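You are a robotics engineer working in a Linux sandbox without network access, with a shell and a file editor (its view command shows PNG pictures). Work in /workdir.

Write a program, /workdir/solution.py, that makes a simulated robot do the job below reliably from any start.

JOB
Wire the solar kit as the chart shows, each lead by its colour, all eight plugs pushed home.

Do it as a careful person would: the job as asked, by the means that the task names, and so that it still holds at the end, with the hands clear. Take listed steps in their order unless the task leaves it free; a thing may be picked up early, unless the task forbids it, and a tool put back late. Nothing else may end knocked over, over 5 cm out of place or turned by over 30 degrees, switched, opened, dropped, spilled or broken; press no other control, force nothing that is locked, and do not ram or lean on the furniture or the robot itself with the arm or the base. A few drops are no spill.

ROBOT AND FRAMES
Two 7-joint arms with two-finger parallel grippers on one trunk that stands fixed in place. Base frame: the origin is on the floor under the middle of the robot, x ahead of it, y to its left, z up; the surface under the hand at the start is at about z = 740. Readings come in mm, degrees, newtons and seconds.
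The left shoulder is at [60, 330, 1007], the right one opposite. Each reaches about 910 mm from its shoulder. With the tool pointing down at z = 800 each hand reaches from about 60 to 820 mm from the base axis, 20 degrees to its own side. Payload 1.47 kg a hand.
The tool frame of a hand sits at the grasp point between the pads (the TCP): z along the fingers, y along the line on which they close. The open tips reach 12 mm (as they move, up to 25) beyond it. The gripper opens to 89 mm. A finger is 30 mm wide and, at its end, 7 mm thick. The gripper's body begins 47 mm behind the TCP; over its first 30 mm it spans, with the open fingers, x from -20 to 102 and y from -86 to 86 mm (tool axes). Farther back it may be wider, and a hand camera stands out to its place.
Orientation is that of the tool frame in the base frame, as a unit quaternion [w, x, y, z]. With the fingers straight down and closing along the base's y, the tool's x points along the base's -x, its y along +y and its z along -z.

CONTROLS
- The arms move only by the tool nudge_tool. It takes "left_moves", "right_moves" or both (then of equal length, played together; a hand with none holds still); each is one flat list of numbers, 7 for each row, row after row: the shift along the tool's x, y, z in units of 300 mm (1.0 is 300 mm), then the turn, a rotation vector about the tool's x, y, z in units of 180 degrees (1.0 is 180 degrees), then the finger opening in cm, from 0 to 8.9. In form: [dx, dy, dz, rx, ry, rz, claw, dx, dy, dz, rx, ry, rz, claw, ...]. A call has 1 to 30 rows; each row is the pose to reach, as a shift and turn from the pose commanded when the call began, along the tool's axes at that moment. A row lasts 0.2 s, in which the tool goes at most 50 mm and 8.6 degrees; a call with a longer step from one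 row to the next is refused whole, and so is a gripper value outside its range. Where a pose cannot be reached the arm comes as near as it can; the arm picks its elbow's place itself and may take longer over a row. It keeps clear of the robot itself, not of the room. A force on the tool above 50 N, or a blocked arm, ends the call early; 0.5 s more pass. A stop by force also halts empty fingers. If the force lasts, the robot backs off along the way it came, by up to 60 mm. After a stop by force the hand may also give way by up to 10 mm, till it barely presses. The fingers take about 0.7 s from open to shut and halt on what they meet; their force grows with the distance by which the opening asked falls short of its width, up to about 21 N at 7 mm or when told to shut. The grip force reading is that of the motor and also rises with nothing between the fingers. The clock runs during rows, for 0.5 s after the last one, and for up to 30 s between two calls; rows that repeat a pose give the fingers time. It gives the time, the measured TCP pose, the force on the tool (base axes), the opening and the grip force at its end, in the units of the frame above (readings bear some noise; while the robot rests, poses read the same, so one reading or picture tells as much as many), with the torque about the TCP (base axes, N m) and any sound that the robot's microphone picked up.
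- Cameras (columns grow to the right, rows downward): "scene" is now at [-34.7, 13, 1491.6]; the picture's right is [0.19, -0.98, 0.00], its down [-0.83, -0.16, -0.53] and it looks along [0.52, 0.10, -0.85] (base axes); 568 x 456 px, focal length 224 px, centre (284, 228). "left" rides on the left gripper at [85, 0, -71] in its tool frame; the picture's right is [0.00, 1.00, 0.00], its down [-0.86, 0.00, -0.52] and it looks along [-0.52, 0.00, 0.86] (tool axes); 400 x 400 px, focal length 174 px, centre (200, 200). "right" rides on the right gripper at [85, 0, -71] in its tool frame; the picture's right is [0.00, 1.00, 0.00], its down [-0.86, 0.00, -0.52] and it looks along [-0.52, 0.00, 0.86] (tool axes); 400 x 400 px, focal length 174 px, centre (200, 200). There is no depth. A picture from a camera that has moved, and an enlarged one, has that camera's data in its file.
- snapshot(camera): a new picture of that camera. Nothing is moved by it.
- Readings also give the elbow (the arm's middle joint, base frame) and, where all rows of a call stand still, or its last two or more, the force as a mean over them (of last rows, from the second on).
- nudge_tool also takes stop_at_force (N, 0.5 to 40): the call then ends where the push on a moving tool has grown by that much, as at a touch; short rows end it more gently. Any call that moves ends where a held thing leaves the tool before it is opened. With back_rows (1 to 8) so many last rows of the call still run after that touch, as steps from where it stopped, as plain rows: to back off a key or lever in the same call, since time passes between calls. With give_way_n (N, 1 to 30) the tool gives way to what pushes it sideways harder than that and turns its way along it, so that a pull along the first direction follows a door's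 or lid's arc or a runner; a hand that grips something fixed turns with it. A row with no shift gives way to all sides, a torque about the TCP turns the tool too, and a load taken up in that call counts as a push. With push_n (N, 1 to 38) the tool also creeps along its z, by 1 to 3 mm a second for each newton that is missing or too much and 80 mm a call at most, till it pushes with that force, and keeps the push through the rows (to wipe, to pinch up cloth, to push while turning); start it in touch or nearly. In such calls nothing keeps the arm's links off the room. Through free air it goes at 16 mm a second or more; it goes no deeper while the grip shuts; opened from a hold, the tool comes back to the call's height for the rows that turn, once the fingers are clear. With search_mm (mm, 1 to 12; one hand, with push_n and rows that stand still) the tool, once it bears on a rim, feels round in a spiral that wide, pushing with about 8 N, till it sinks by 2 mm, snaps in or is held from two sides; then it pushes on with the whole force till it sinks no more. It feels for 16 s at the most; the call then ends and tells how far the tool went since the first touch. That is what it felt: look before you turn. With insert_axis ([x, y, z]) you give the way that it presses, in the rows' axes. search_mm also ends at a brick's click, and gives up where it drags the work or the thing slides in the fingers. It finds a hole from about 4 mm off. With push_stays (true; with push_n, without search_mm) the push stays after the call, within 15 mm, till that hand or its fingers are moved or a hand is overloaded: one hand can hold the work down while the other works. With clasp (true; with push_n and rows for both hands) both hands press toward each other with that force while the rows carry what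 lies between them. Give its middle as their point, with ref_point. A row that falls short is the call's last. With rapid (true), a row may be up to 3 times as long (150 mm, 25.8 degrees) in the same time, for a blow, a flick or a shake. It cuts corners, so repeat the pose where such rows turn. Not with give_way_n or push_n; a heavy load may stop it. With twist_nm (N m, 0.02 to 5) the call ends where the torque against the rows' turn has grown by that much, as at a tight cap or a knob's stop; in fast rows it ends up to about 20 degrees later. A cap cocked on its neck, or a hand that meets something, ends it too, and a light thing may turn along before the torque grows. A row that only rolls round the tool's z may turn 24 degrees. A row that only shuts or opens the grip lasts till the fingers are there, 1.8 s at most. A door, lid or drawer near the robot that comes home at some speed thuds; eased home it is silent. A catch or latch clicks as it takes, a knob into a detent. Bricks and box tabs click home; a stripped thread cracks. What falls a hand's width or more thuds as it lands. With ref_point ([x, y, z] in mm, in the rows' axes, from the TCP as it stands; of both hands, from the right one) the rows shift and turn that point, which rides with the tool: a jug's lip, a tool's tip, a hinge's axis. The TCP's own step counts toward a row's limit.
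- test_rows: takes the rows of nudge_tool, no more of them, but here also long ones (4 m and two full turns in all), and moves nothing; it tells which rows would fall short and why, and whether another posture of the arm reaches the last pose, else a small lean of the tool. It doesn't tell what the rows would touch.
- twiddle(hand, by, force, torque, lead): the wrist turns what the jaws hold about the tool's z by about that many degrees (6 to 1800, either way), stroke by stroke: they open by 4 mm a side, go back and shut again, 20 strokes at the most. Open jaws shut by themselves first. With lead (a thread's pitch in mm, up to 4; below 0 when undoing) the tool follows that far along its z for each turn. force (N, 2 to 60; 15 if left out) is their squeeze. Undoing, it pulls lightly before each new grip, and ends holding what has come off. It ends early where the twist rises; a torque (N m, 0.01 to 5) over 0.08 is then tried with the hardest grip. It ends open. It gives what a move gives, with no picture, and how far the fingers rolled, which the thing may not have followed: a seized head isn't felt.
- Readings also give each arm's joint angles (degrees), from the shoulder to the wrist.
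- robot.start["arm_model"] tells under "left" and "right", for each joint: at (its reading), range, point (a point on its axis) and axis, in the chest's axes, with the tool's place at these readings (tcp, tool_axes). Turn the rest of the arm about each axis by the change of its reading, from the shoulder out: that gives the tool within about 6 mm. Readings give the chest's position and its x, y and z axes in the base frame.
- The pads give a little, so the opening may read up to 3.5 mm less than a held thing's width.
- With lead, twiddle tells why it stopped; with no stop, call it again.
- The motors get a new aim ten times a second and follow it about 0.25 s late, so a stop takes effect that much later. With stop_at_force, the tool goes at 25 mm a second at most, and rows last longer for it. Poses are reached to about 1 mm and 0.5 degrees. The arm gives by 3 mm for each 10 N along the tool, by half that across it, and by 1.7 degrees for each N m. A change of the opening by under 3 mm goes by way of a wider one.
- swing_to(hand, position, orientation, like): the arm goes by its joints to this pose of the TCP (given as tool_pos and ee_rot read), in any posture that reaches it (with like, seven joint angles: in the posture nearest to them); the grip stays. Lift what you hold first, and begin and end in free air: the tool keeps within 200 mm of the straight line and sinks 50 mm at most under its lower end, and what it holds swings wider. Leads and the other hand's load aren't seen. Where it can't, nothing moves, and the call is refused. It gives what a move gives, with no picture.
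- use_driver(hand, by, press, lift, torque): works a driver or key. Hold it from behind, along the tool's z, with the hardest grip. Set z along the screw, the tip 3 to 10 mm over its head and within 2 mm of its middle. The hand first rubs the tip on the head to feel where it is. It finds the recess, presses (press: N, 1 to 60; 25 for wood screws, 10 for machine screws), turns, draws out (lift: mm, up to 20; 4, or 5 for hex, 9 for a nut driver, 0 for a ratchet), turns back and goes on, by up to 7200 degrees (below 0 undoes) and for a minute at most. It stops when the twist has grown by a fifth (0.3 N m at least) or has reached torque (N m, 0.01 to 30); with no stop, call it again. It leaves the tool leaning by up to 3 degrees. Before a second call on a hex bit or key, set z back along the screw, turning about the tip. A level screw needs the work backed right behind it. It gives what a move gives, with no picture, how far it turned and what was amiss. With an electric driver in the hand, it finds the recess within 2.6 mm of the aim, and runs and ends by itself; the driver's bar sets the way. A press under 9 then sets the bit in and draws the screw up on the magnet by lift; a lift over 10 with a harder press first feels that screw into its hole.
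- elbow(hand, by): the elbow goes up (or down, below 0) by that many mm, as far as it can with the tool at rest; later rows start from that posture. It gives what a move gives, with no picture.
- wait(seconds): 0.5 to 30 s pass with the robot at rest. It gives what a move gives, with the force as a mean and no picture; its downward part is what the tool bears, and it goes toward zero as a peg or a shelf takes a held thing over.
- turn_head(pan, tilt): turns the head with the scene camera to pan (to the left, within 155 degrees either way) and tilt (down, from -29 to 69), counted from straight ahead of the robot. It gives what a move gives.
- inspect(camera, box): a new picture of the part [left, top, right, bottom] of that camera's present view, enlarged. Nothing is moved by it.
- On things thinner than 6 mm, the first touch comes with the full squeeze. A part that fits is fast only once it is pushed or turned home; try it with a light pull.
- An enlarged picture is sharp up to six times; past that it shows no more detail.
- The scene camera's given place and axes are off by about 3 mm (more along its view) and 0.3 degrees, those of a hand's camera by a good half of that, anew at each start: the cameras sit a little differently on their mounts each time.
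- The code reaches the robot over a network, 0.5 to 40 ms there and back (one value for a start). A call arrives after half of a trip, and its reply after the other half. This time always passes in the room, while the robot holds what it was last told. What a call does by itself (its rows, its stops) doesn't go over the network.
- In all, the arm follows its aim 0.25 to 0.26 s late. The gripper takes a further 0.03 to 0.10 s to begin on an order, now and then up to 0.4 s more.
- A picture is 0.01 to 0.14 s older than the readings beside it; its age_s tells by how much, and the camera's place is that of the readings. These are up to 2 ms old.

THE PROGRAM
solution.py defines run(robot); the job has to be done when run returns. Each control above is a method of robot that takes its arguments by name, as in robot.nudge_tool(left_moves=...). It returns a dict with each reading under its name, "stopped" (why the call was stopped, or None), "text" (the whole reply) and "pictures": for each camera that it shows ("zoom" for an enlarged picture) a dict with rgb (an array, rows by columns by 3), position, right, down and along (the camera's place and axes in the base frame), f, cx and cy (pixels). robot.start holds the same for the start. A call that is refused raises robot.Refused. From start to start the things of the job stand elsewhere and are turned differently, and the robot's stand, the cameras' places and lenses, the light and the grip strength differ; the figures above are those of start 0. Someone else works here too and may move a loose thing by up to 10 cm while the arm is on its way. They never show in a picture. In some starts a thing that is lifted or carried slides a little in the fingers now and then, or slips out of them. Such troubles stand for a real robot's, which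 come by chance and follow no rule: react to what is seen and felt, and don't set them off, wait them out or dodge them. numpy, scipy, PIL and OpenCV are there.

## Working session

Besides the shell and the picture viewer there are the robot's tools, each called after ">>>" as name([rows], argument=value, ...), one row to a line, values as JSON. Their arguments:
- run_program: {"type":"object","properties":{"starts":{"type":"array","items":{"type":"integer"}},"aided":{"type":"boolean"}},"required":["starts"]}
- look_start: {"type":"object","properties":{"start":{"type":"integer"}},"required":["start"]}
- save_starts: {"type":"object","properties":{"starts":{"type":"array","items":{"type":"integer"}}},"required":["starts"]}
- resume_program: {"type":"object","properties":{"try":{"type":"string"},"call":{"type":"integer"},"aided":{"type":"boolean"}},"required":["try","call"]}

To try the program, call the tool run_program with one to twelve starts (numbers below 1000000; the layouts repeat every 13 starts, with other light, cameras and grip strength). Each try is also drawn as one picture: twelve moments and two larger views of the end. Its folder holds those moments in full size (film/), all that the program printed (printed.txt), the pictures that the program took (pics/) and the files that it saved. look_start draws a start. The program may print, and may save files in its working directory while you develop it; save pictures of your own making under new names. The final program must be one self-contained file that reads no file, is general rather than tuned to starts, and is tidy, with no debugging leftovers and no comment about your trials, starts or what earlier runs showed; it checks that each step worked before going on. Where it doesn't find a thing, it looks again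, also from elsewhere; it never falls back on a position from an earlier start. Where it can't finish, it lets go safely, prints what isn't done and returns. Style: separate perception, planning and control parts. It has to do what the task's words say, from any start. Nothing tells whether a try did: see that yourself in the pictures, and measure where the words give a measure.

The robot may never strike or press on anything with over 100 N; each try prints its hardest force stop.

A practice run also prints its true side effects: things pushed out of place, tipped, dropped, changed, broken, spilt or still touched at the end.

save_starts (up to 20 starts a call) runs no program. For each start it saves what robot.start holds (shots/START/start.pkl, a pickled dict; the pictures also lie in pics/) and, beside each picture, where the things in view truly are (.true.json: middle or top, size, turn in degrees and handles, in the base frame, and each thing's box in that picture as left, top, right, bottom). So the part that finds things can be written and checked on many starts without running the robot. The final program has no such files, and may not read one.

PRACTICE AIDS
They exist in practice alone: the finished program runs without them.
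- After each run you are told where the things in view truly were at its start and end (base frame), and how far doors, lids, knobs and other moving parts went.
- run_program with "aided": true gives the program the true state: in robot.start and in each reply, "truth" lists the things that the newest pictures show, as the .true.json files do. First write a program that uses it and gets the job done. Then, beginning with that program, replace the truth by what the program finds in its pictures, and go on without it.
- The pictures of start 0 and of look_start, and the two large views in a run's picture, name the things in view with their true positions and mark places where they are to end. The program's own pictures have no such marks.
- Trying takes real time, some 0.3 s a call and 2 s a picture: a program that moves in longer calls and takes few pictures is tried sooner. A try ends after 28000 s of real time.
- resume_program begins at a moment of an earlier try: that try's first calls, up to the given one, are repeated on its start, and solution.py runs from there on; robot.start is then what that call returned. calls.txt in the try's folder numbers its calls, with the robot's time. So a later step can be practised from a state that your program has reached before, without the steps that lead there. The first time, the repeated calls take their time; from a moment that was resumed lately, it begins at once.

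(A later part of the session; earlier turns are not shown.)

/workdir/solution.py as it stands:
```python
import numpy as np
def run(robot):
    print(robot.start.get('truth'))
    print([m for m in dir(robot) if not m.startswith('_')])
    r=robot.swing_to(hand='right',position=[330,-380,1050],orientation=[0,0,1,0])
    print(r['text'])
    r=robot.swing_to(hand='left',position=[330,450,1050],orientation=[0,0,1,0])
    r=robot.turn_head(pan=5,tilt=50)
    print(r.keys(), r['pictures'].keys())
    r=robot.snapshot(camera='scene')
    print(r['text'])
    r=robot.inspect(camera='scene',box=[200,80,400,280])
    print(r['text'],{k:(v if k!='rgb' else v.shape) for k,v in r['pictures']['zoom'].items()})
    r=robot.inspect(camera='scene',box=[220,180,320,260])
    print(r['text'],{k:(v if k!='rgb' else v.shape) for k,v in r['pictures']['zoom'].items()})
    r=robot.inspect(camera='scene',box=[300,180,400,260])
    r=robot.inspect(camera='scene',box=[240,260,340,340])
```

```bash
cd /workdir; ls -R runs/002_start0; cat runs/002_start0/calls.txt; python3 -c "
import cv2,glob,numpy as np
fs=sorted(glob.glob('runs/002_start0/pics/*.png'))
print(fs)
ims=[cv2.imread(f) for f in fs if cv2.imread(f).shape[1]==568]
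ims=ims[-5:]+[ims[0]*0]
cv2.imwrite('v.png',np.vstack([np.hstack(ims[:3]),np.hstack(ims[3:6])]))
"
```

```text
runs/002_start0:
calls.txt
film
film.png
pics
printed.txt
solution.py

runs/002_start0/film:
00_0s.png
01_0s.png
02_0s.png
03_5s.png
04_5s.png
05_5s.png
06_5s.png
07_5s.png
08_5s.png
09_5s.png
10_5s.png
11_5s.png

runs/002_start0/pics:
000_left.json
000_left.png
000_right.json
000_right.png
000_scene.json
000_scene.png
004_scene.json
004_scene.png
005_zoom.json
005_zoom.png
006_zoom.json
006_zoom.png
007_zoom.json
007_zoom.png
008_zoom.json
008_zoom.png
1 2.2 s swing_to
2 3.5 s swing_to
3 4.7 s turn_head
4 4.7 s snapshot
5 4.7 s inspect
6 4.7 s inspect
7 4.8 s inspect
8 4.8 s inspect
['runs/002_start0/pics/000_left.png', 'runs/002_start0/pics/000_right.png', 'runs/002_start0/pics/000_scene.png', 'runs/002_start0/pics/004_scene.png', 'runs/002_start0/pics/005_zoom.png', 'runs/002_start0/pics/006_zoom.png', 'runs/002_start0/pics/007_zoom.png', 'runs/002_start0/pics/008_zoom.png']
```

View /workdir/v.png

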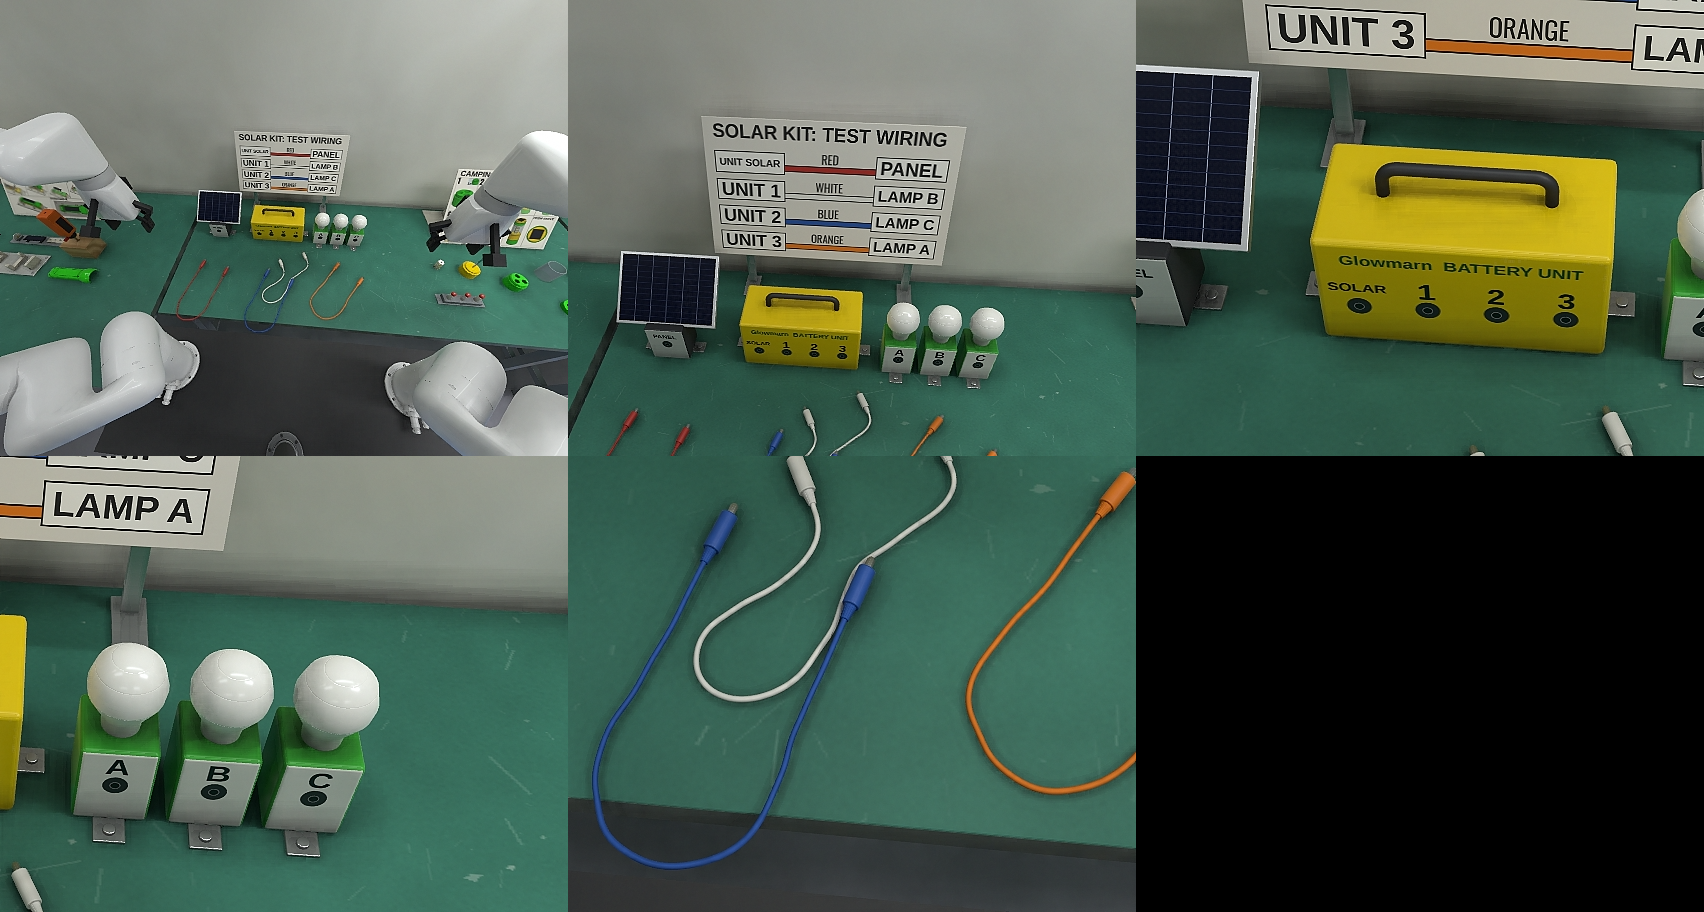

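View /workdir/runs/002_start0/film.png

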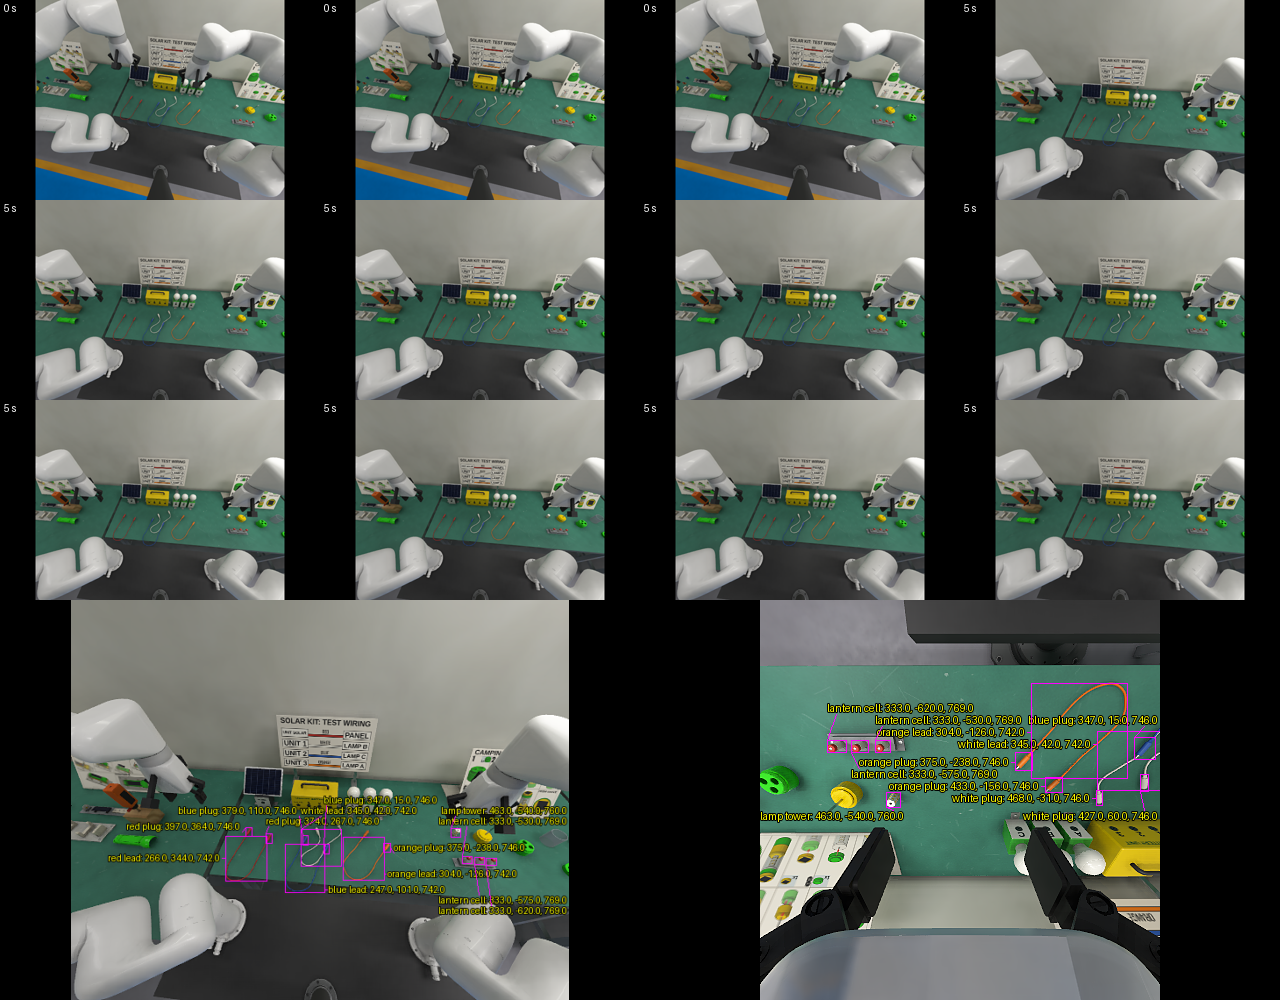

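```bash
cd /workdir; mkdir -p dev; cat > dev/util.py <<'E'
import json,cv2,numpy as np,glob
def load(p):
    p=p.replace('.png','').replace('.json','')
    d=json.load(open(p+'.json'))
    d={k:(np.array(v,float) if isinstance(v,list) else v) for k,v in d.items()}
    d['rgb']=cv2.imread(p+'.png')[:,:,::-1].copy()
    return d
def ray(c,u,v):
    d=c['along']+(u-c['cx'])/c['f']*c['right']+(v-c['cy'])/c['f']*c['down']
    return d/np.linalg.norm(d)
def onz(c,u,v,z):
    d=ray(c,u,v); return c['position']+d*(z-c['position'][2])/d[2]
def onx(c,u,v,x):
    d=ray(c,u,v); return c['position']+d*(x-c['position'][0])/d[0]
def proj(c,p):
    q=np.asarray(p,float)-c['position']; z=q@c['along']
    return np.stack([c['cx']+c['f']*(q@c['right'])/z,c['cy']+c['f']*(q@c['down'])/z],-1)
def tri(obs):
    A=np.zeros((3,3));b=np.zeros(3)
    for c,u,v in obs:
        d=ray(c,u,v);M=np.eye(3)-np.outer(d,d);A+=M;b+=M@c['position']
    p=np.linalg.solve(A,b)
    return p,[np.linalg.norm(np.cross(p-c['position'],ray(c,u,v))) for c,u,v in obs]
def sheet(ims,out,cols=4,size=None,bgr=False):
    ims=[cv2.imread(i) if isinstance(i,str) else (i if bgr else i[:,:,::-1]) for i in ims]
    if size: ims=[cv2.resize(i,(int(i.shape[1]*size/i.shape[0]),size),interpolation=cv2.INTER_AREA) for i in ims]
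    H=max(i.shape[0] for i in ims);W=max(i.shape[1] for i in ims)
    rows=-(-len(ims)//cols)
    g=np.zeros((rows*H,cols*W,3),np.uint8)
    for k,i in enumerate(ims):
        r,c=divmod(k,cols); g[r*H:r*H+i.shape[0],c*W:c*W+i.shape[1]]=i
    cv2.imwrite(out,g)
E
cd dev; python3 -c "
from util import *
np.set_printoptions(precision=1,suppress=True)
c=load('../runs/002_start0/pics/006_zoom')
a=onz(c,1327-1136,335,740);b=onz(c,1603-1136,353,740);print(a,b)
for u,v in [(1359,305),(1427,310),(1496,315),(1565,320),(1312,240),(1612,258)]: print(onx(c,u-1136,v,a[0]))
c=load('../runs/002_start0/pics/007_zoom')
a=onz(c,73,814-456,740);b=onz(c,338,832-456,740);print(a,b)
for u,v in [(115,785),(213,792),(313,799),(78,753),(364,770)]: print(onx(c,u,v-456,a[0]))
c=load('../runs/002_start0/pics/005_zoom')
a=onz(c,654-568,355,740);b=onz(c,688-568,358,740);print(a,b)
for u,v in [(667,344)]: print(onx(c,u-568,v,a[0]))
"
```

```text
[539.8 186.7 740. ] [541.3 -20.  740. ]
[539.8 159.1 779.1]
[539.8 109.5 778.8]
[539.8  59.4 778.6]
[539.8   9.6 778.4]
[539.8 185.8 847.6]
[539.8 -19.3 849.7]
[540.7 -64.6 740. ] [ 541.5 -257.6  740. ]
[540.7 -90.8 778.2]
[ 540.7 -160.2  778. ]
[ 540.7 -230.4  778. ]
[540.7 -61.1 811.3]
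[ 540.7 -256.3  814.1]
[541.2 363.2 740. ] [539.8 297.5 740. ]
[541.2 329.9 776.4]
```

```bash
cd /workdir; cat > dev/lib.py <<'E'
import numpy as np, cv2
from scipy.spatial.transform import Rotation as Rot
np.set_printoptions(precision=2,suppress=True,linewidth=200)
def quat_R(q): return Rot.from_quat([q[1],q[2],q[3],q[0]]).as_matrix()
def R_quat(R):
    q=Rot.from_matrix(R).as_quat(); return [float(q[3]),float(q[0]),float(q[1]),float(q[2])]
DOWN=np.diag([-1.,1,-1])
def tool(yaw,tilt):
    return Rot.from_euler('z',yaw,degrees=True).as_matrix()@Rot.from_euler('y',-tilt,degrees=True).as_matrix()@DOWN
class Arm:
    def __init__(s,robot,hand,st):
        s.robot=robot;s.h=hand;s.st=st;s.grip=st['r'][hand+'_width']/10
    @property
    def p(s): return np.array(s.st['r'][s.h+'_tool_pos'],float)
    @property
    def R(s): return quat_R(s.st['r'][s.h+'_ee_rot'])
    @property
    def F(s): return np.array(s.st['r'][s.h+'_ft_force'],float)
    @property
    def w(s): return s.st['r'][s.h+'_width']
    def rows(s,p,R,grip,step=40,turn=7,hold=0):
        p0,R0=s.p,s.R
        d=R0.T@(np.asarray(p,float)-p0); rv=Rot.from_matrix(R0.T@R).as_rotvec(degrees=True)
        n=max(1,int(np.ceil(max(np.linalg.norm(d)/step,np.linalg.norm(rv)/turn))))
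        out=[]
        for k in list(range(1,n+1))+[n]*hold:
            out+=list(d*k/n/300)+list(rv*k/n/180)+[grip]
        return [float(x) for x in out]
    def move(s,p=None,R=None,grip=None,step=40,turn=7,hold=0,**kw):
        p=s.p if p is None else p; R=s.R if R is None else R
        if grip is not None: s.grip=grip
        r=s.robot.nudge_tool(**{s.h+'_moves':s.rows(p,R,min(s.grip,8.9),step,turn,hold)},**kw)
        s.st['r']=r
        print(s.h,'t',r['clock'],'goal',np.asarray(p),'at',s.p,'ang %.1f'%np.degrees(Rot.from_matrix(R.T@s.R).magnitude()),'F',s.F,'T',r[s.h+'_ft_torque'],'w',s.w,r[s.h+'_grasp_force'],'stop',r['stopped'],list(r['pictures']),'J',r[s.h+'_joint angles'],'elb',r[s.h+'_elbow'])
        extra=[l for l in r['text'].split('\n') if not l.startswith(('left_','right_','clock','chest','head'))]
        if extra: print('   ',extra)
        return r
E
cat dev/lib.py > solution.py; cat >> solution.py <<'E'
def run(robot):
    st={'r':robot.start}
    L=Arm(robot,'left',st);A=Arm(robot,'right',st)
    L.move([330,450,1050])
    A.move([430,-160,900],tool(0,20),3.0)
    robot.snapshot(camera='right')
    A.move([470,-160,810],tool(0,20),1.2)
    robot.snapshot(camera='right')
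    robot.inspect(camera='right',box=[130,100,270,240])
    A.move([375,-238,820],tool(-35,0),3.0)
    robot.snapshot(camera='right')
    robot.inspect(camera='right',box=[160,130,240,210])
    A.move([440,-330,900],tool(60,35),3.0)
    robot.snapshot(camera='right')
    A.move([480,-330,850],tool(80,45),3.0)
    robot.snapshot(camera='right')
    A.move([400,-330,1000],tool(0,0),3.0)
    L.move([450,330,850],tool(0,20),1.2)
    robot.snapshot(camera='left')
    L.move([470,450,880],tool(-70,40),1.2)
    robot.snapshot(camera='left')
    L.move([450,110,880],tool(0,20),1.2)
    robot.snapshot(camera='left')
    L.move([470,110,820],tool(0,20),1.2)
    robot.snapshot(camera='left')
    robot.inspect(camera='left',box=[160,130,240,210])
    robot.snapshot(camera='scene')
E
```

```text
(no output)
```

>>> run_program(starts=[0])

```text
start 0: the program ran to its end; ended at 19 s after 24 calls; force stops 0; side effects: none; picture: runs/003_start0/film.png
truly, at the start (base frame, mm): red lead middle [266.0, 344.0, 742.0]; red plug middle [397.0, 364.0, 746.0], turned -103.0 degrees; red plug middle [374.0, 267.0, 746.0], turned -103.0 degrees; white lead middle [345.0, 42.0, 742.0]; white plug middle [427.0, 60.0, 746.0], turned -66.0 degrees; white plug middle [468.0, -31.0, 746.0], turned -66.0 degrees; blue lead middle [247.0, 101.0, 742.0]; blue plug middle [379.0, 110.0, 746.0], turned -109.0 degrees; blue plug middle [347.0, 15.0, 746.0], turned -109.0 degrees; orange lead middle [304.0, -126.0, 742.0]; orange plug middle [433.0, -156.0, 746.0], turned -125.0 degrees; orange plug middle [375.0, -238.0, 746.0], turned -125.0 degrees
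truly, at the end (base frame, mm): red lead middle [266.0, 344.0, 742.0]; red plug middle [374.0, 267.0, 746.0], turned -103.0 degrees; white lead middle [345.0, 42.0, 742.0]; white plug middle [427.0, 60.0, 746.0], turned -66.0 degrees; white plug middle [468.0, -31.0, 746.0], turned -66.0 degrees; blue lead middle [247.0, 101.0, 742.0]; blue plug middle [379.0, 110.0, 746.0], turned -109.0 degrees; blue plug middle [347.0, 15.0, 746.0], turned -109.0 degrees; orange lead middle [304.0, -126.0, 742.0]; orange plug middle [433.0, -156.0, 746.0], turned -125.0 degrees; orange plug middle [375.0, -238.0, 746.0], turned -125.0 degrees; lantern cell middle [333.0, -530.0, 769.0], turned -90.0 degrees; lamp tower middle [463.0, -540.0, 760.0], turned -90.0 degrees; lantern cell middle [333.0, -575.0, 769.0], turned -90.0 degrees; lantern cell middle [333.0, -620.0, 769.0], turned -90.0 degrees
.3, -346.5, 1303.1]
    ["right joints allow a turn about the tool's z of: [350.0, -50.0]"]
right t 9.7 goal [ 440 -330  900] at [ 429.1 -311.5  885.5] ang 19.4 F [ 0.1 -0.6 -0.5] T [0.01, 0.03, -0.07] w 29.6 0.1 stop None [] J [74.9, -115.2, -74.5, 152.9, -86.0, 90.2, -175.3] elb [38.1, -603.7, 896.7]
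    ['right hand out of reach, approached as far as the arm can: row 13 (row 13: joint 2, 7 at its end (1 is at the shoulder); short by 8.0 mm and 6.0 degrees)', "right joints allow a turn about the tool's z of: [350.0, 0.0]"]
right t 10.4 goal [ 480 -330  850] at [ 429.5 -311.   885.8] ang 41.0 F [-0.1  0.7  1. ] T [0.0, 0.0, -0.04] w 29.6 0.0 stop None [] J [75.1, -115.0, -74.5, 152.8, -86.0, 90.1, -175.1] elb [36.0, -607.0, 897.3]
    ['right hand out of reach, approached as far as the arm can: row 1 (row 1: joint 2, 7 at its end (1 is at the shoulder); short by 10.0 mm and 7.0 degrees)', "right joints allow a turn about the tool's z of: [350.0, 0.0]"]
right t 12.6 goal [ 400 -330 1000] at [ 400.1 -330.1 1000.7] ang 0.3 F [ 0.3 -0.1 -0.2] T [0.05, 0.03, -0.01] w 29.6 0.1 stop None [] J [90.2, -73.3, -53.9, 131.0, -52.8, 103.8, -128.8] elb [105.0, -602.1, 1118.7]
    ["right joints allow a turn about the tool's z of: [350.0, -70.0]"]
left t 14.5 goal [450 330 850] at [448.4 331.9 849.1] ang 0.5 F [1.1 0.6 0.2] T [-0.02, -0.02, -0.03] w 11.7 0.1 stop None [] J [73.8, -55.6, -78.0, 153.2, -80.9, 52.0, -125.9] elb [43.4, 570.6, 1182.4]
    ["left joints allow a turn about the tool's z of: [50.0, -360.0]"]
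left t 16.1 goal [470 450 880] at [458.  381.2 862. ] ang 41.2 F [-0.3  0.  -0.7] T [0.01, 0.04, 0.03] w 11.7 0.0 stop None [] J [63.9, -85.4, -83.7, 149.9, -81.5, 60.3, -175.5] elb [-21.5, 615.5, 1035.6]
    ['left hand out of reach, approached as far as the arm can: row 5 (row 5: joint 7 at its end (1 is at the shoulder); short by 3.0 mm and 2.0 degrees)', "left joints allow a turn about the tool's z of: [0.0, -360.0]"]
left t 18.0 goal [450 110 880] at [451.2 108.4 879.6] ang 0.7 F [0.5 0.3 0.1] T [0.0, 0.0, 0.01] w 11.7 0.1 stop None [] J [123.0, -56.4, -79.2, 137.7, -79.9, 70.0, -93.6] elb [231.6, 503.1, 1176.3]
    ["left joints allow a turn about the tool's z of: [80.0, -290.0]"]
left t 19.0 goal [470 110 820] at [470.4 111.6 820. ] ang 0.5 F [ 0.2 -0.7 -0.2] T [-0.02, 0.01, 0.01] w 11.7 0.1 stop None [] J [127.5, -58.3, -91.3, 137.0, -90.0, 64.3, -91.7] elb [254.6, 495.1, 1161.8]
    ["left joints allow a turn about the tool's z of: [80.0, -260.0]"]
```

```bash
cd /workdir; head -12 runs/003_start0/printed.txt; cd dev; python3 -c "
from util import *
fs=sorted(glob.glob('../runs/003_start0/pics/*.png'))[3:]
print(fs)
sheet(fs[:-1],'../v.png',4)
"
```

```text
left t 1.6 goal [ 330  450 1050] at [ 330.1  448.7 1051.2] ang 0.1 F [0.2 0.8 0.7] T [-0.01, -0.03, 0.0] w 88.7 0.0 stop None [] J [54.8, -65.5, -43.5, 131.1, -39.9, 102.9, -157.4] elb [-54.8, 553.7, 1165.0]
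    ["left joints allow a turn about the tool's z of: [60.0, -360.0]"]
right t 3.2 goal [ 430 -160  900] at [ 430.9 -158.4  897.8] ang 0.2 F [0.4 0.7 0.6] T [0.0, 0.01, -0.01] w 29.5 0.1 stop None [] J [35.6, -16.1, -8.7, 151.6, -24.5, 28.5, -133.2] elb [37.3, -353.5, 1299.0]
    ["right joints allow a turn about the tool's z of: [360.0, -70.0]"]
right t 4.4 goal [ 470 -160  810] at [ 470.2 -157.7  812.1] ang 0.2 F [0.1 0.5 0.6] T [-0.02, 0.02, -0.01] w 11.4 0.1 stop None [] J [31.4, 4.6, -10.4, 147.6, -34.6, 10.9, -125.6] elb [128.7, -297.2, 1292.4]
    ["right joints allow a turn about the tool's z of: [360.0, -50.0]"]
right t 6.2 goal [ 375 -238  820] at [ 373.1 -241.1  820.5] ang 0.3 F [ 1.3 -0.3 -0.6] T [0.0, 0.05, 0.01] w 29.6 0.1 stop None [] J [27.8, -12.2, -12.7, 157.1, -4.4, 35.0, -126.1] elb [55.3, -346.5, 1303.1]
    ["right joints allow a turn about the tool's z of: [350.0, -50.0]"]
right t 9.7 goal [ 440 -330  900] at [ 429.1 -311.5  885.5] ang 19.4 F [ 0.1 -0.6 -0.5] T [0.01, 0.03, -0.07] w 29.6 0.1 stop None [] J [74.9, -115.2, -74.5, 152.9, -86.0, 90.2, -175.3] elb [38.1, -603.7, 896.7]
    ['right hand out of reach, approached as far as the arm can: row 13 (row 13: joint 2, 7 at its end (1 is at the shoulder); short by 8.0 mm and 6.0 degrees)', "right joints allow a turn about the tool's z of: [350.0, 0.0]"]
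right t 10.4 goal [ 480 -330  850] at [ 429.5 -311.   885.8] ang 41.0 F [-0.1  0.7  1. ] T [0.0, 0.0, -0.04] w 29.6 0.0 stop None [] J [75.1, -115.0, -74.5, 152.8, -86.0, 90.1, -175.1] elb [36.0, -607.0, 897.3]
    ['right hand out of reach, approached as far as the arm can: row 1 (row 1: joint 2, 7 at its end (1 is at the shoulder); short by 10.0 mm and 7.0 degrees)', "right joints allow a turn about the tool's z of: [350.0, 0.0]"]
['../runs/003_start0/pics/003_right.png', '../runs/003_start0/pics/005_right.png', '../runs/003_start0/pics/006_zoom.png', '../runs/003_start0/pics/009_right.png', '../runs/003_start0/pics/010_zoom.png', '../runs/003_start0/pics/012_right.png', '../runs/003_start0/pics/014_right.png', '../runs/003_start0/pics/018_left.png', '../runs/003_start0/pics/020_left.png', '../runs/003_start0/pics/023_left.png', '../runs/003_start0/pics/025_left.png', '../runs/003_start0/pics/026_zoom.png', '../runs/003_start0/pics/027_scene.png']
```

View /workdir/v.png

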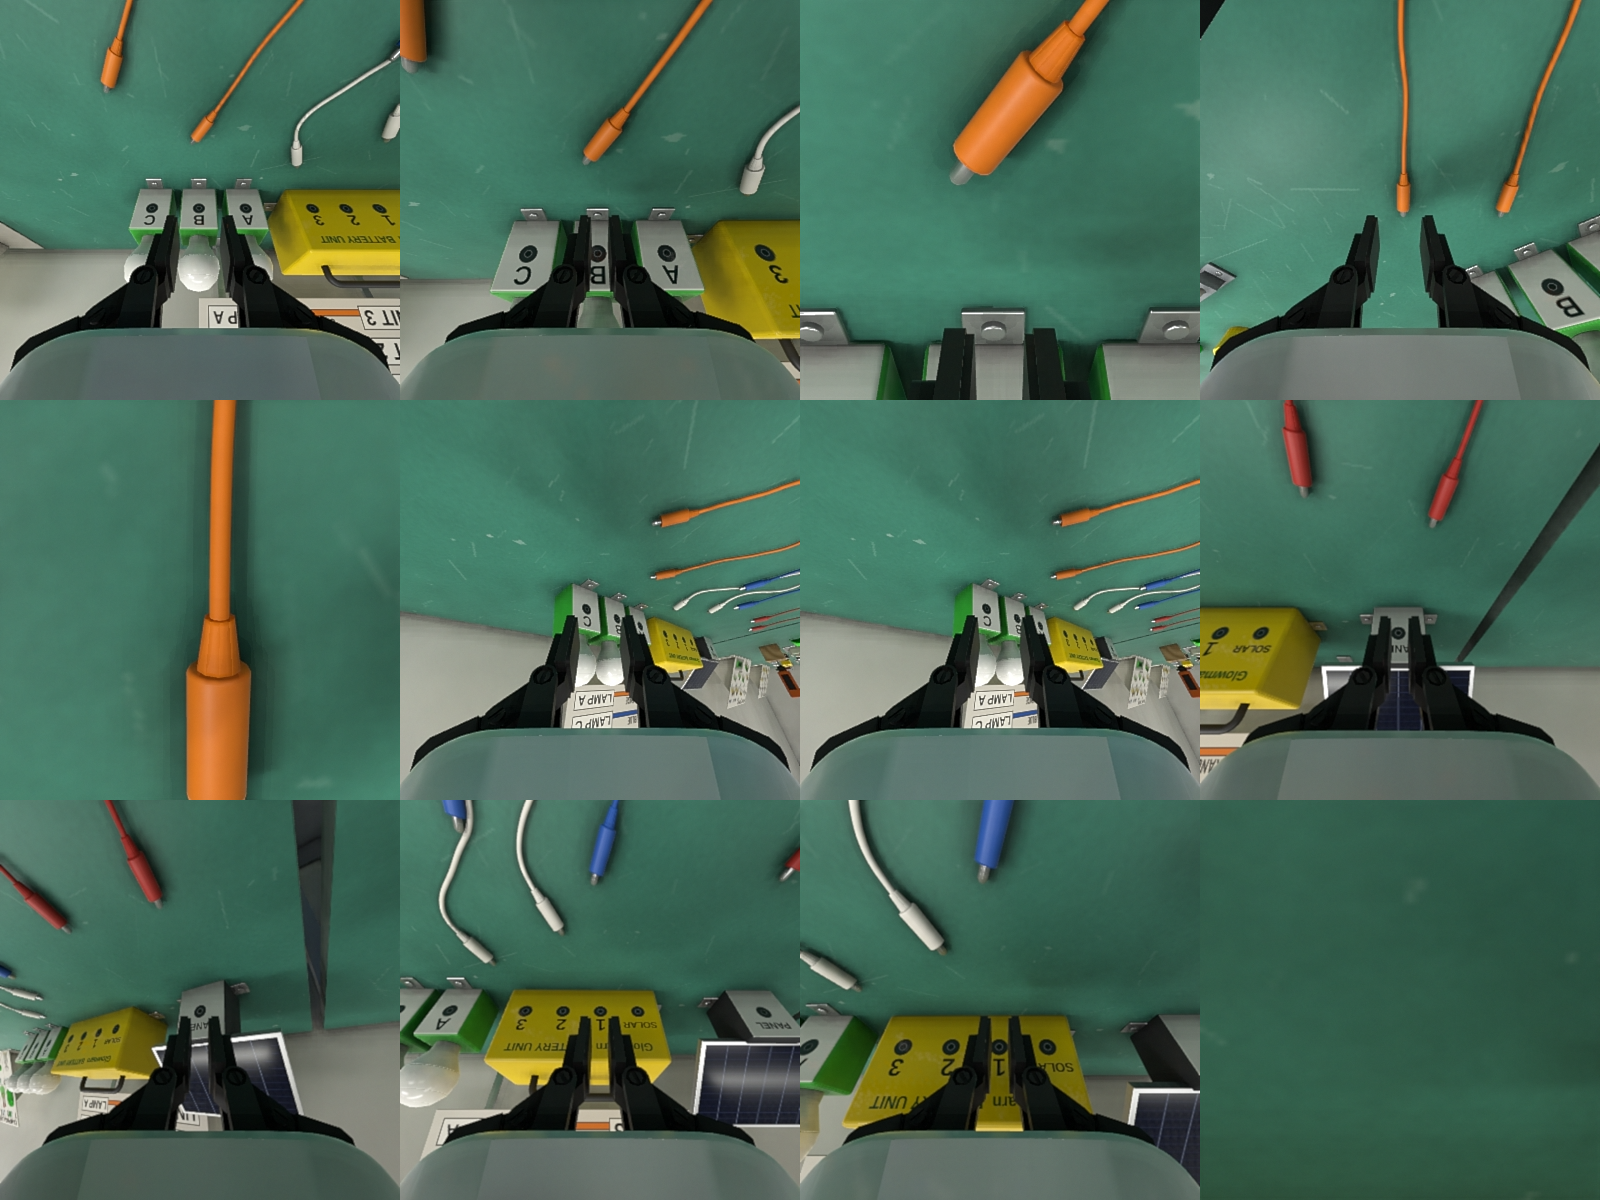

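```bash
cd /workdir/dev; python3 -c "
from util import *
P='../runs/003_start0/pics/'
ims=[cv2.resize(load(P+n)['rgb'][130:330,100:300],None,fx=4,fy=4,interpolation=cv2.INTER_CUBIC) for n in ['018_left','020_left','023_left','012_right']]
sheet(ims,'../v.png',2)
np.set_printoptions(precision=1,suppress=True)
c=load(P+'006_zoom')
for u,v,z in [(957-800,180,746),(975-800,158,746),(1040-800,68,746),(1075-800,25,746)]: print(onz(c,u,v,z))
c=load(P+'010_zoom')
for u,v,z in [(187,700-400,746),(250,700-400,746),(218,682-400,752),(218,620-400,749),(202,620-400,746),(235,620-400,746),(198,670-400,746),(238,670-400,746),(212,500-400,744),(233,500-400,744)]: print(onz(c,u,v,z))
a=load(P+'003_right');b=load(P+'005_right')
print(tri([(a,243,208),(b,666-400,253)]),tri([(a,198,208),(b,597-400,253)]),tri([(a,152,208),(b,528-400,253)]))
a=load(P+'023_left');b=load(P+'025_left')
print(tri([(a,525-400,1011-800),(b,903-800,1046-800)]),tri([(a,638-400,1011-800),(b,1046-800,1046-800)]))
"
```

```text
[ 449.7 -167.8  746. ]
[ 442.8 -162.8  746. ]
[ 419.6 -148.   746. ]
[ 410.8 -141.5  746. ]
[ 364.4 -237.1  746. ]
[ 371.2 -227.4  746. ]
[ 362.1 -228.6  752. ]
[ 353.4 -222.6  749. ]
[ 352.8 -225.6  746. ]
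[ 356.2 -220.8  746. ]
[ 360.5 -231.8  746. ]
[ 364.7 -225.8  746. ]
[ 336.8 -212.3  744. ]
[ 338.8 -209.4  744. ]
(array([532.9, -93.2, 782.8]), [np.float64(1.4328422955579536), np.float64(1.4328422955578612)]) (array([ 538.3, -160.2,  779.8]), [np.float64(0.37260515793718807), np.float64(0.3726051579372163)]) (array([ 538.8, -230.2,  779.3]), [np.float64(0.23173569386992518), np.float64(0.23173569386999274)])
(array([541.8,   8.1, 778.3]), [np.float64(0.0254433366258904), np.float64(0.0254433366259375)]) (array([538.8, 160.2, 780. ]), [np.float64(0.8107939494736848), np.float64(0.8107939494735806)])
```

View /workdir/v.png

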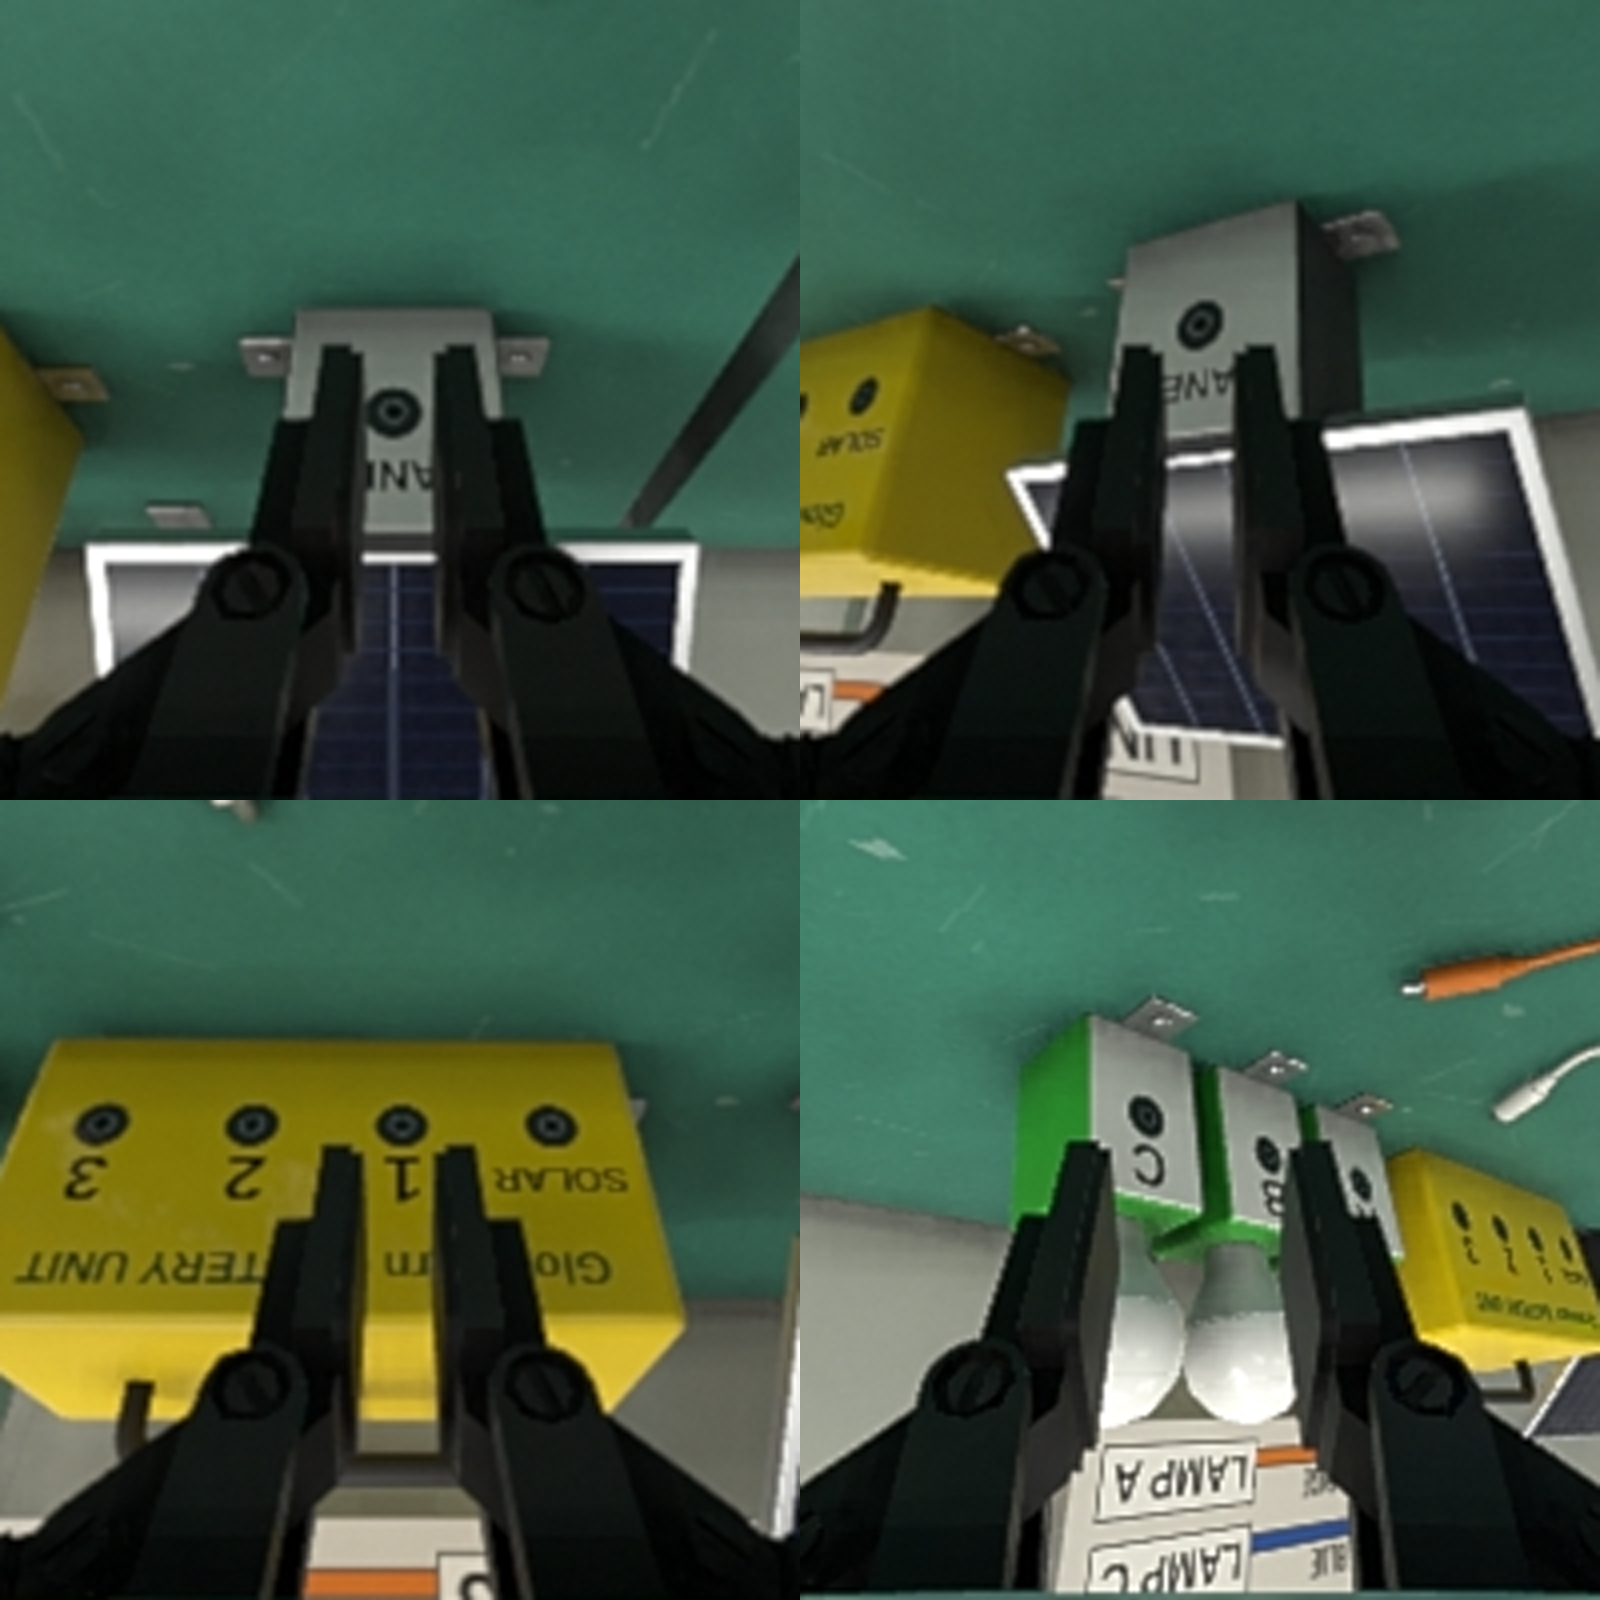

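```bash
cd /workdir/dev; python3 -c "
from util import *
P='../runs/003_start0/pics/'
np.set_printoptions(precision=1,suppress=True)
a=load(P+'018_left');b=load(P+'020_left');c=load(P+'023_left');d=load(P+'012_right')
f=lambda u,v:(100+(u%800)/4,130+(v%800)/4)
s=load('../runs/002_start0/pics/005_zoom')
print('panel low left',tri([(a,*f(698,542)),(b,*f(1520,407)),(s,617-568,321)]))
print('panel low right',tri([(a,*f(85,545)),(b,*f(1008,470)),(s,715-568,327)]))
print('panel top right',tri([(b,*f(1135,735)),(s,720-568,257)]))
print('panel socket',tri([(a,*f(393,412)),(b,*f(1200,325)),(s,667-568,344)]))
z=load('../runs/002_start0/pics/007_zoom');e=load(P+'003_right')
print('bulbB',tri([(z,231,690-456),(d,*f(1240,1360)),(e,199,268)]))
print('bulb r',41.5/z['f']*np.linalg.norm(z['position']-[565,-160,870]))
# fingertip
print(a['position'],a['along'])
"
```

```text
panel low left (array([555.6, 419.3, 815.1]), [np.float64(1.8727627179621122), np.float64(0.33131998270263546), np.float64(2.117414773061406)])
panel low right (array([556.9, 238.3, 815.2]), [np.float64(0.22977743046797056), np.float64(0.1039999976188221), np.float64(0.1818058838377325)])
panel top right (array([651.8, 238.9, 899.2]), [np.float64(3.007094121323528), np.float64(3.0070941213236106)])
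panel socket (array([540. , 329.8, 779.7]), [np.float64(0.9134244534230596), np.float64(0.638215234894723), np.float64(1.4887552880469566)])
bulbB (array([ 567. , -159.6,  860.3]), [np.float64(1.8850219447358267), np.float64(3.4416775191118085), np.float64(1.6894481009404194)])
bulb r 28.66719555338105
[345.5 332.  886.3] [ 0.8  0.  -0.6]
```

```bash
cd /workdir; cat dev/lib.py > solution.py; cat >> solution.py <<'E'
def run(robot):
    st={'r':robot.start}
    L=Arm(robot,'left',st);A=Arm(robot,'right',st)
    L.move([330,450,1050])
    A.move([430,-330,900],tool(0,0),3.0)
    for tilt,g in [(0,1.1),(0,2.5),(15,1.1),(15,2.5)]:
        A.move([430,-330,780],tool(0,tilt),g,hold=3)
        A.move([430,-330,755],tool(0,tilt),g,step=1,stop_at_force=3)
        r=robot.wait(seconds=1);print(r['right_tool_pos'],r['right_ft_force']);st['r']=r
    A.move([430,-330,900],tool(0,0),1.2)
    A.move([430,-50,900],tool(0,0),1.2)
    r=robot.swing_to(hand='left',position=[430,250,960],orientation=R_quat(tool(-90,55)));st['r']=r
    print(r['text'])
    robot.snapshot(camera='left')
    robot.inspect(camera='left',box=[120,140,280,300])
    A.move([430,-50,900],tool(-90,0),1.2)
    robot.snapshot(camera='left')
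    robot.snapshot(camera='scene')
    robot.inspect(camera='scene',box=[260,120,400,260])
    A.move([430,-50,900],tool(0,0),1.2)
    robot.inspect(camera='scene',box=[260,120,400,260])
E
```

```text
(no output)
```

>>> run_program(starts=[0])

```text
start 0: the program ran to its end; ended at 48 s after 25 calls; force stops 0; side effects: none; picture: runs/004_start0/film.png
truly, at the start (base frame, mm): red lead middle [266.0, 344.0, 742.0]; red plug middle [397.0, 364.0, 746.0], turned -103.0 degrees; red plug middle [374.0, 267.0, 746.0], turned -103.0 degrees; white lead middle [345.0, 42.0, 742.0]; white plug middle [427.0, 60.0, 746.0], turned -66.0 degrees; white plug middle [468.0, -31.0, 746.0], turned -66.0 degrees; blue lead middle [247.0, 101.0, 742.0]; blue plug middle [379.0, 110.0, 746.0], turned -109.0 degrees; blue plug middle [347.0, 15.0, 746.0], turned -109.0 degrees; orange lead middle [304.0, -126.0, 742.0]; orange plug middle [433.0, -156.0, 746.0], turned -125.0 degrees; orange plug middle [375.0, -238.0, 746.0], turned -125.0 degrees
truly, at the end (base frame, mm): red lead middle [266.0, 344.0, 742.0]; red plug middle [374.0, 267.0, 746.0], turned -103.0 degrees; white lead middle [345.0, 42.0, 742.0]; white plug middle [427.0, 60.0, 746.0], turned -66.0 degrees; white plug middle [468.0, -31.0, 746.0], turned -66.0 degrees; blue lead middle [247.0, 101.0, 742.0]; blue plug middle [379.0, 110.0, 746.0], turned -109.0 degrees; blue plug middle [347.0, 15.0, 746.0], turned -109.0 degrees; orange lead middle [304.0, -126.0, 742.0]; orange plug middle [433.0, -156.0, 746.0], turned -125.0 degrees; orange plug middle [375.0, -238.0, 746.0], turned -125.0 degrees
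: [350.0, -50.0]"]
right t 31.2 goal [ 430 -330  755] at [ 430.6 -330.5  768.1] ang 0.4 F [-1.6 -0.3  3. ] T [-0.06, 0.06, -0.01] w 24.7 0.1 stop stopped in row 15 (right hand): the force on the tool changed by as much as was asked; the commanded pose now lies on the row's line, as far along as the tool got [] J [110.3, -9.8, -121.9, 156.9, -55.4, 5.9, -138.7] elb [130.7, -385.4, 1290.4]
    ["right joints allow a turn about the tool's z of: [350.0, -50.0]", "stopped in row 15 (right hand): the force on the tool changed by as much as was asked; the commanded pose now lies on the row's line, as far along as the tool got"]
[430.5, -330.5, 768.2] [0.0, -0.4, 1.4]
right t 34.3 goal [ 430 -330  900] at [ 429.5 -328.3  901.1] ang 0.6 F [-1.2 -0.6  0.4] T [0.02, 0.0, -0.02] w 11.7 0.0 stop None [] J [64.5, -30.4, -60.9, 142.1, -31.4, 57.5, -154.5] elb [46.8, -464.0, 1271.0]
    ["right joints allow a turn about the tool's z of: [350.0, -40.0]"]
right t 36.4 goal [430 -50 900] at [428.8 -48.5 896.5] ang 0.5 F [ 0.7 -0.5 -0.2] T [-0.02, -0.03, 0.0] w 11.7 0.1 stop None [] J [89.6, 6.4, -53.1, 124.5, 6.1, 51.9, -146.8] elb [102.9, -266.9, 1296.4]
    ["right joints allow a turn about the tool's z of: [360.0, -30.0]"]
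clock: 41.1
left_tool_pos: [430.0, 250.2, 959.9]
left_ee_rot: [0.328, 0.626, 0.628, -0.325]
left_ft_force: [-0.2, -0.5, 0.6]
left_ft_torque: [0.0, -0.01, -0.02]
left_width: 88.7
left_grasp_force: 0.1
left_joint angles: [-18.4, -7.4, 1.7, 137.6, 53.4, 79.0, 48.1]
left_elbow: [73.1, 334.6, 1303.1]
right_tool_pos: [429.0, -49.4, 896.3]
right_ee_rot: [-0.002, 0.0, 1.0, -0.004]
right_ft_force: [0.2, 0.0, -0.2]
right_ft_torque: [0.0, -0.03, 0.01]
right_width: 11.7
right_grasp_force: 0.2
right_joint angles: [89.3, 6.6, -53.0, 124.3, 6.4, 52.4, -147.5]
right_elbow: [101.8, -266.9, 1294.2]
chest position: [0.1, 0.1, 1006.9]
chest axes: [[1.0, 0.0, 0.0001], [0.0, 1.0, 0.0], [-0.0001, 0.0, 1.0]]
head pan, tilt: [10.9, 58.2]
right t 44.3 goal [430 -50 900] at [431.  -52.  901.2] ang 0.2 F [ 0.  -0.8  0.5] T [-0.03, 0.01, -0.02] w 11.7 0.0 stop None [] J [100.0, 7.9, -64.7, 124.1, 9.1, 53.0, -59.9] elb [96.3, -258.9, 1292.2]
    ["right joints allow a turn about the tool's z of: [270.0, -120.0]"]
right t 47.5 goal [430 -50 900] at [431.4 -50.8 899.8] ang 0.4 F [ 0.4 -1.  -0.2] T [-0.05, 0.0, 0.03] w 11.7 0.0 stop None [] J [89.2, 6.0, -53.2, 124.3, 6.0, 52.3, -147.8] elb [101.8, -267.7, 1296.9]
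    ["right joints allow a turn about the tool's z of: [360.0, -30.0]"]
```

```bash
cd /workdir; grep -v '^    ' runs/004_start0/printed.txt | head -14 | cut -c1-150; cd dev; python3 -c "
from util import *
fs=sorted(glob.glob('../runs/004_start0/pics/*.png'))[3:]
print(fs)
sheet(fs,'../v.png',3)
"
```

```text
left t 1.6 goal [ 330  450 1050] at [ 330.1  448.7 1051.2] ang 0.1 F [0.2 0.8 0.7] T [-0.01, -0.03, 0.0] w 88.7 0.0 stop None [] J [54.8, -65.5, -43.5
right t 4.4 goal [ 430 -330  900] at [ 431.1 -329.3  900.1] ang 0.3 F [0.3 0.6 0.5] T [0.01, 0.0, -0.01] w 29.5 0.1 stop None [] J [32.1, -16.0, -31.1
right t 7.6 goal [ 430 -330  780] at [ 430.6 -327.6  780.7] ang 0.1 F [0.1 0.3 0.5] T [0.0, 0.02, 0.01] w 10.7 0.0 stop None [] J [108.1, -10.3, -110.
right t 11.5 goal [ 430 -330  755] at [ 428.9 -331.3  765.4] ang 0.1 F [ 0.  -0.1  0.3] T [0.0, 0.03, 0.02] w 10.7 0.1 stop stopped in row 17 (right h
[428.8, -331.2, 765.4] [0.2, 0.0, 0.0]
right t 14.3 goal [ 430 -330  780] at [ 430.7 -329.5  779.5] ang 0.2 F [0.1 0.1 0.1] T [-0.03, -0.02, 0.01] w 25.0 0.3 stop None [] J [102.5, -15.1, -
right t 18.3 goal [ 430 -330  755] at [ 429.8 -330.4  765.2] ang 0.1 F [0.6 0.8 0.2] T [0.02, 0.02, 0.03] w 25.0 0.0 stop stopped in row 17 (right han
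[429.7, -331.2, 765.2] [0.0, 0.6, 0.1]
right t 21.5 goal [ 430 -330  780] at [ 429.7 -328.7  779.7] ang 0.5 F [-0.1  1.2  0.5] T [0.04, 0.02, 0.01] w 10.8 0.1 stop None [] J [92.4, -7.3, -1
right t 24.8 goal [ 430 -330  755] at [ 429.7 -329.7  768. ] ang 0.3 F [-1.   0.1  1.5] T [-0.03, 0.04, -0.01] w 10.8 0.1 stop stopped in row 14 (righ
[429.6, -329.7, 768.1] [0.4, -0.2, 0.5]
right t 27.7 goal [ 430 -330  780] at [ 429.3 -330.3  780. ] ang 0.4 F [ 0.4 -0.2 -0.3] T [0.02, -0.04, -0.02] w 24.7 0.1 stop None [] J [90.6, -7.8, 
right t 31.2 goal [ 430 -330  755] at [ 430.6 -330.5  768.1] ang 0.4 F [-1.6 -0.3  3. ] T [-0.06, 0.06, -0.01] w 24.7 0.1 stop stopped in row 15 (righ
[430.5, -330.5, 768.2] [0.0, -0.4, 1.4]
['../runs/004_start0/pics/024_left.png', '../runs/004_start0/pics/025_zoom.png', '../runs/004_start0/pics/028_left.png', '../runs/004_start0/pics/029_scene.png', '../runs/004_start0/pics/030_zoom.png', '../runs/004_start0/pics/032_zoom.png']
```

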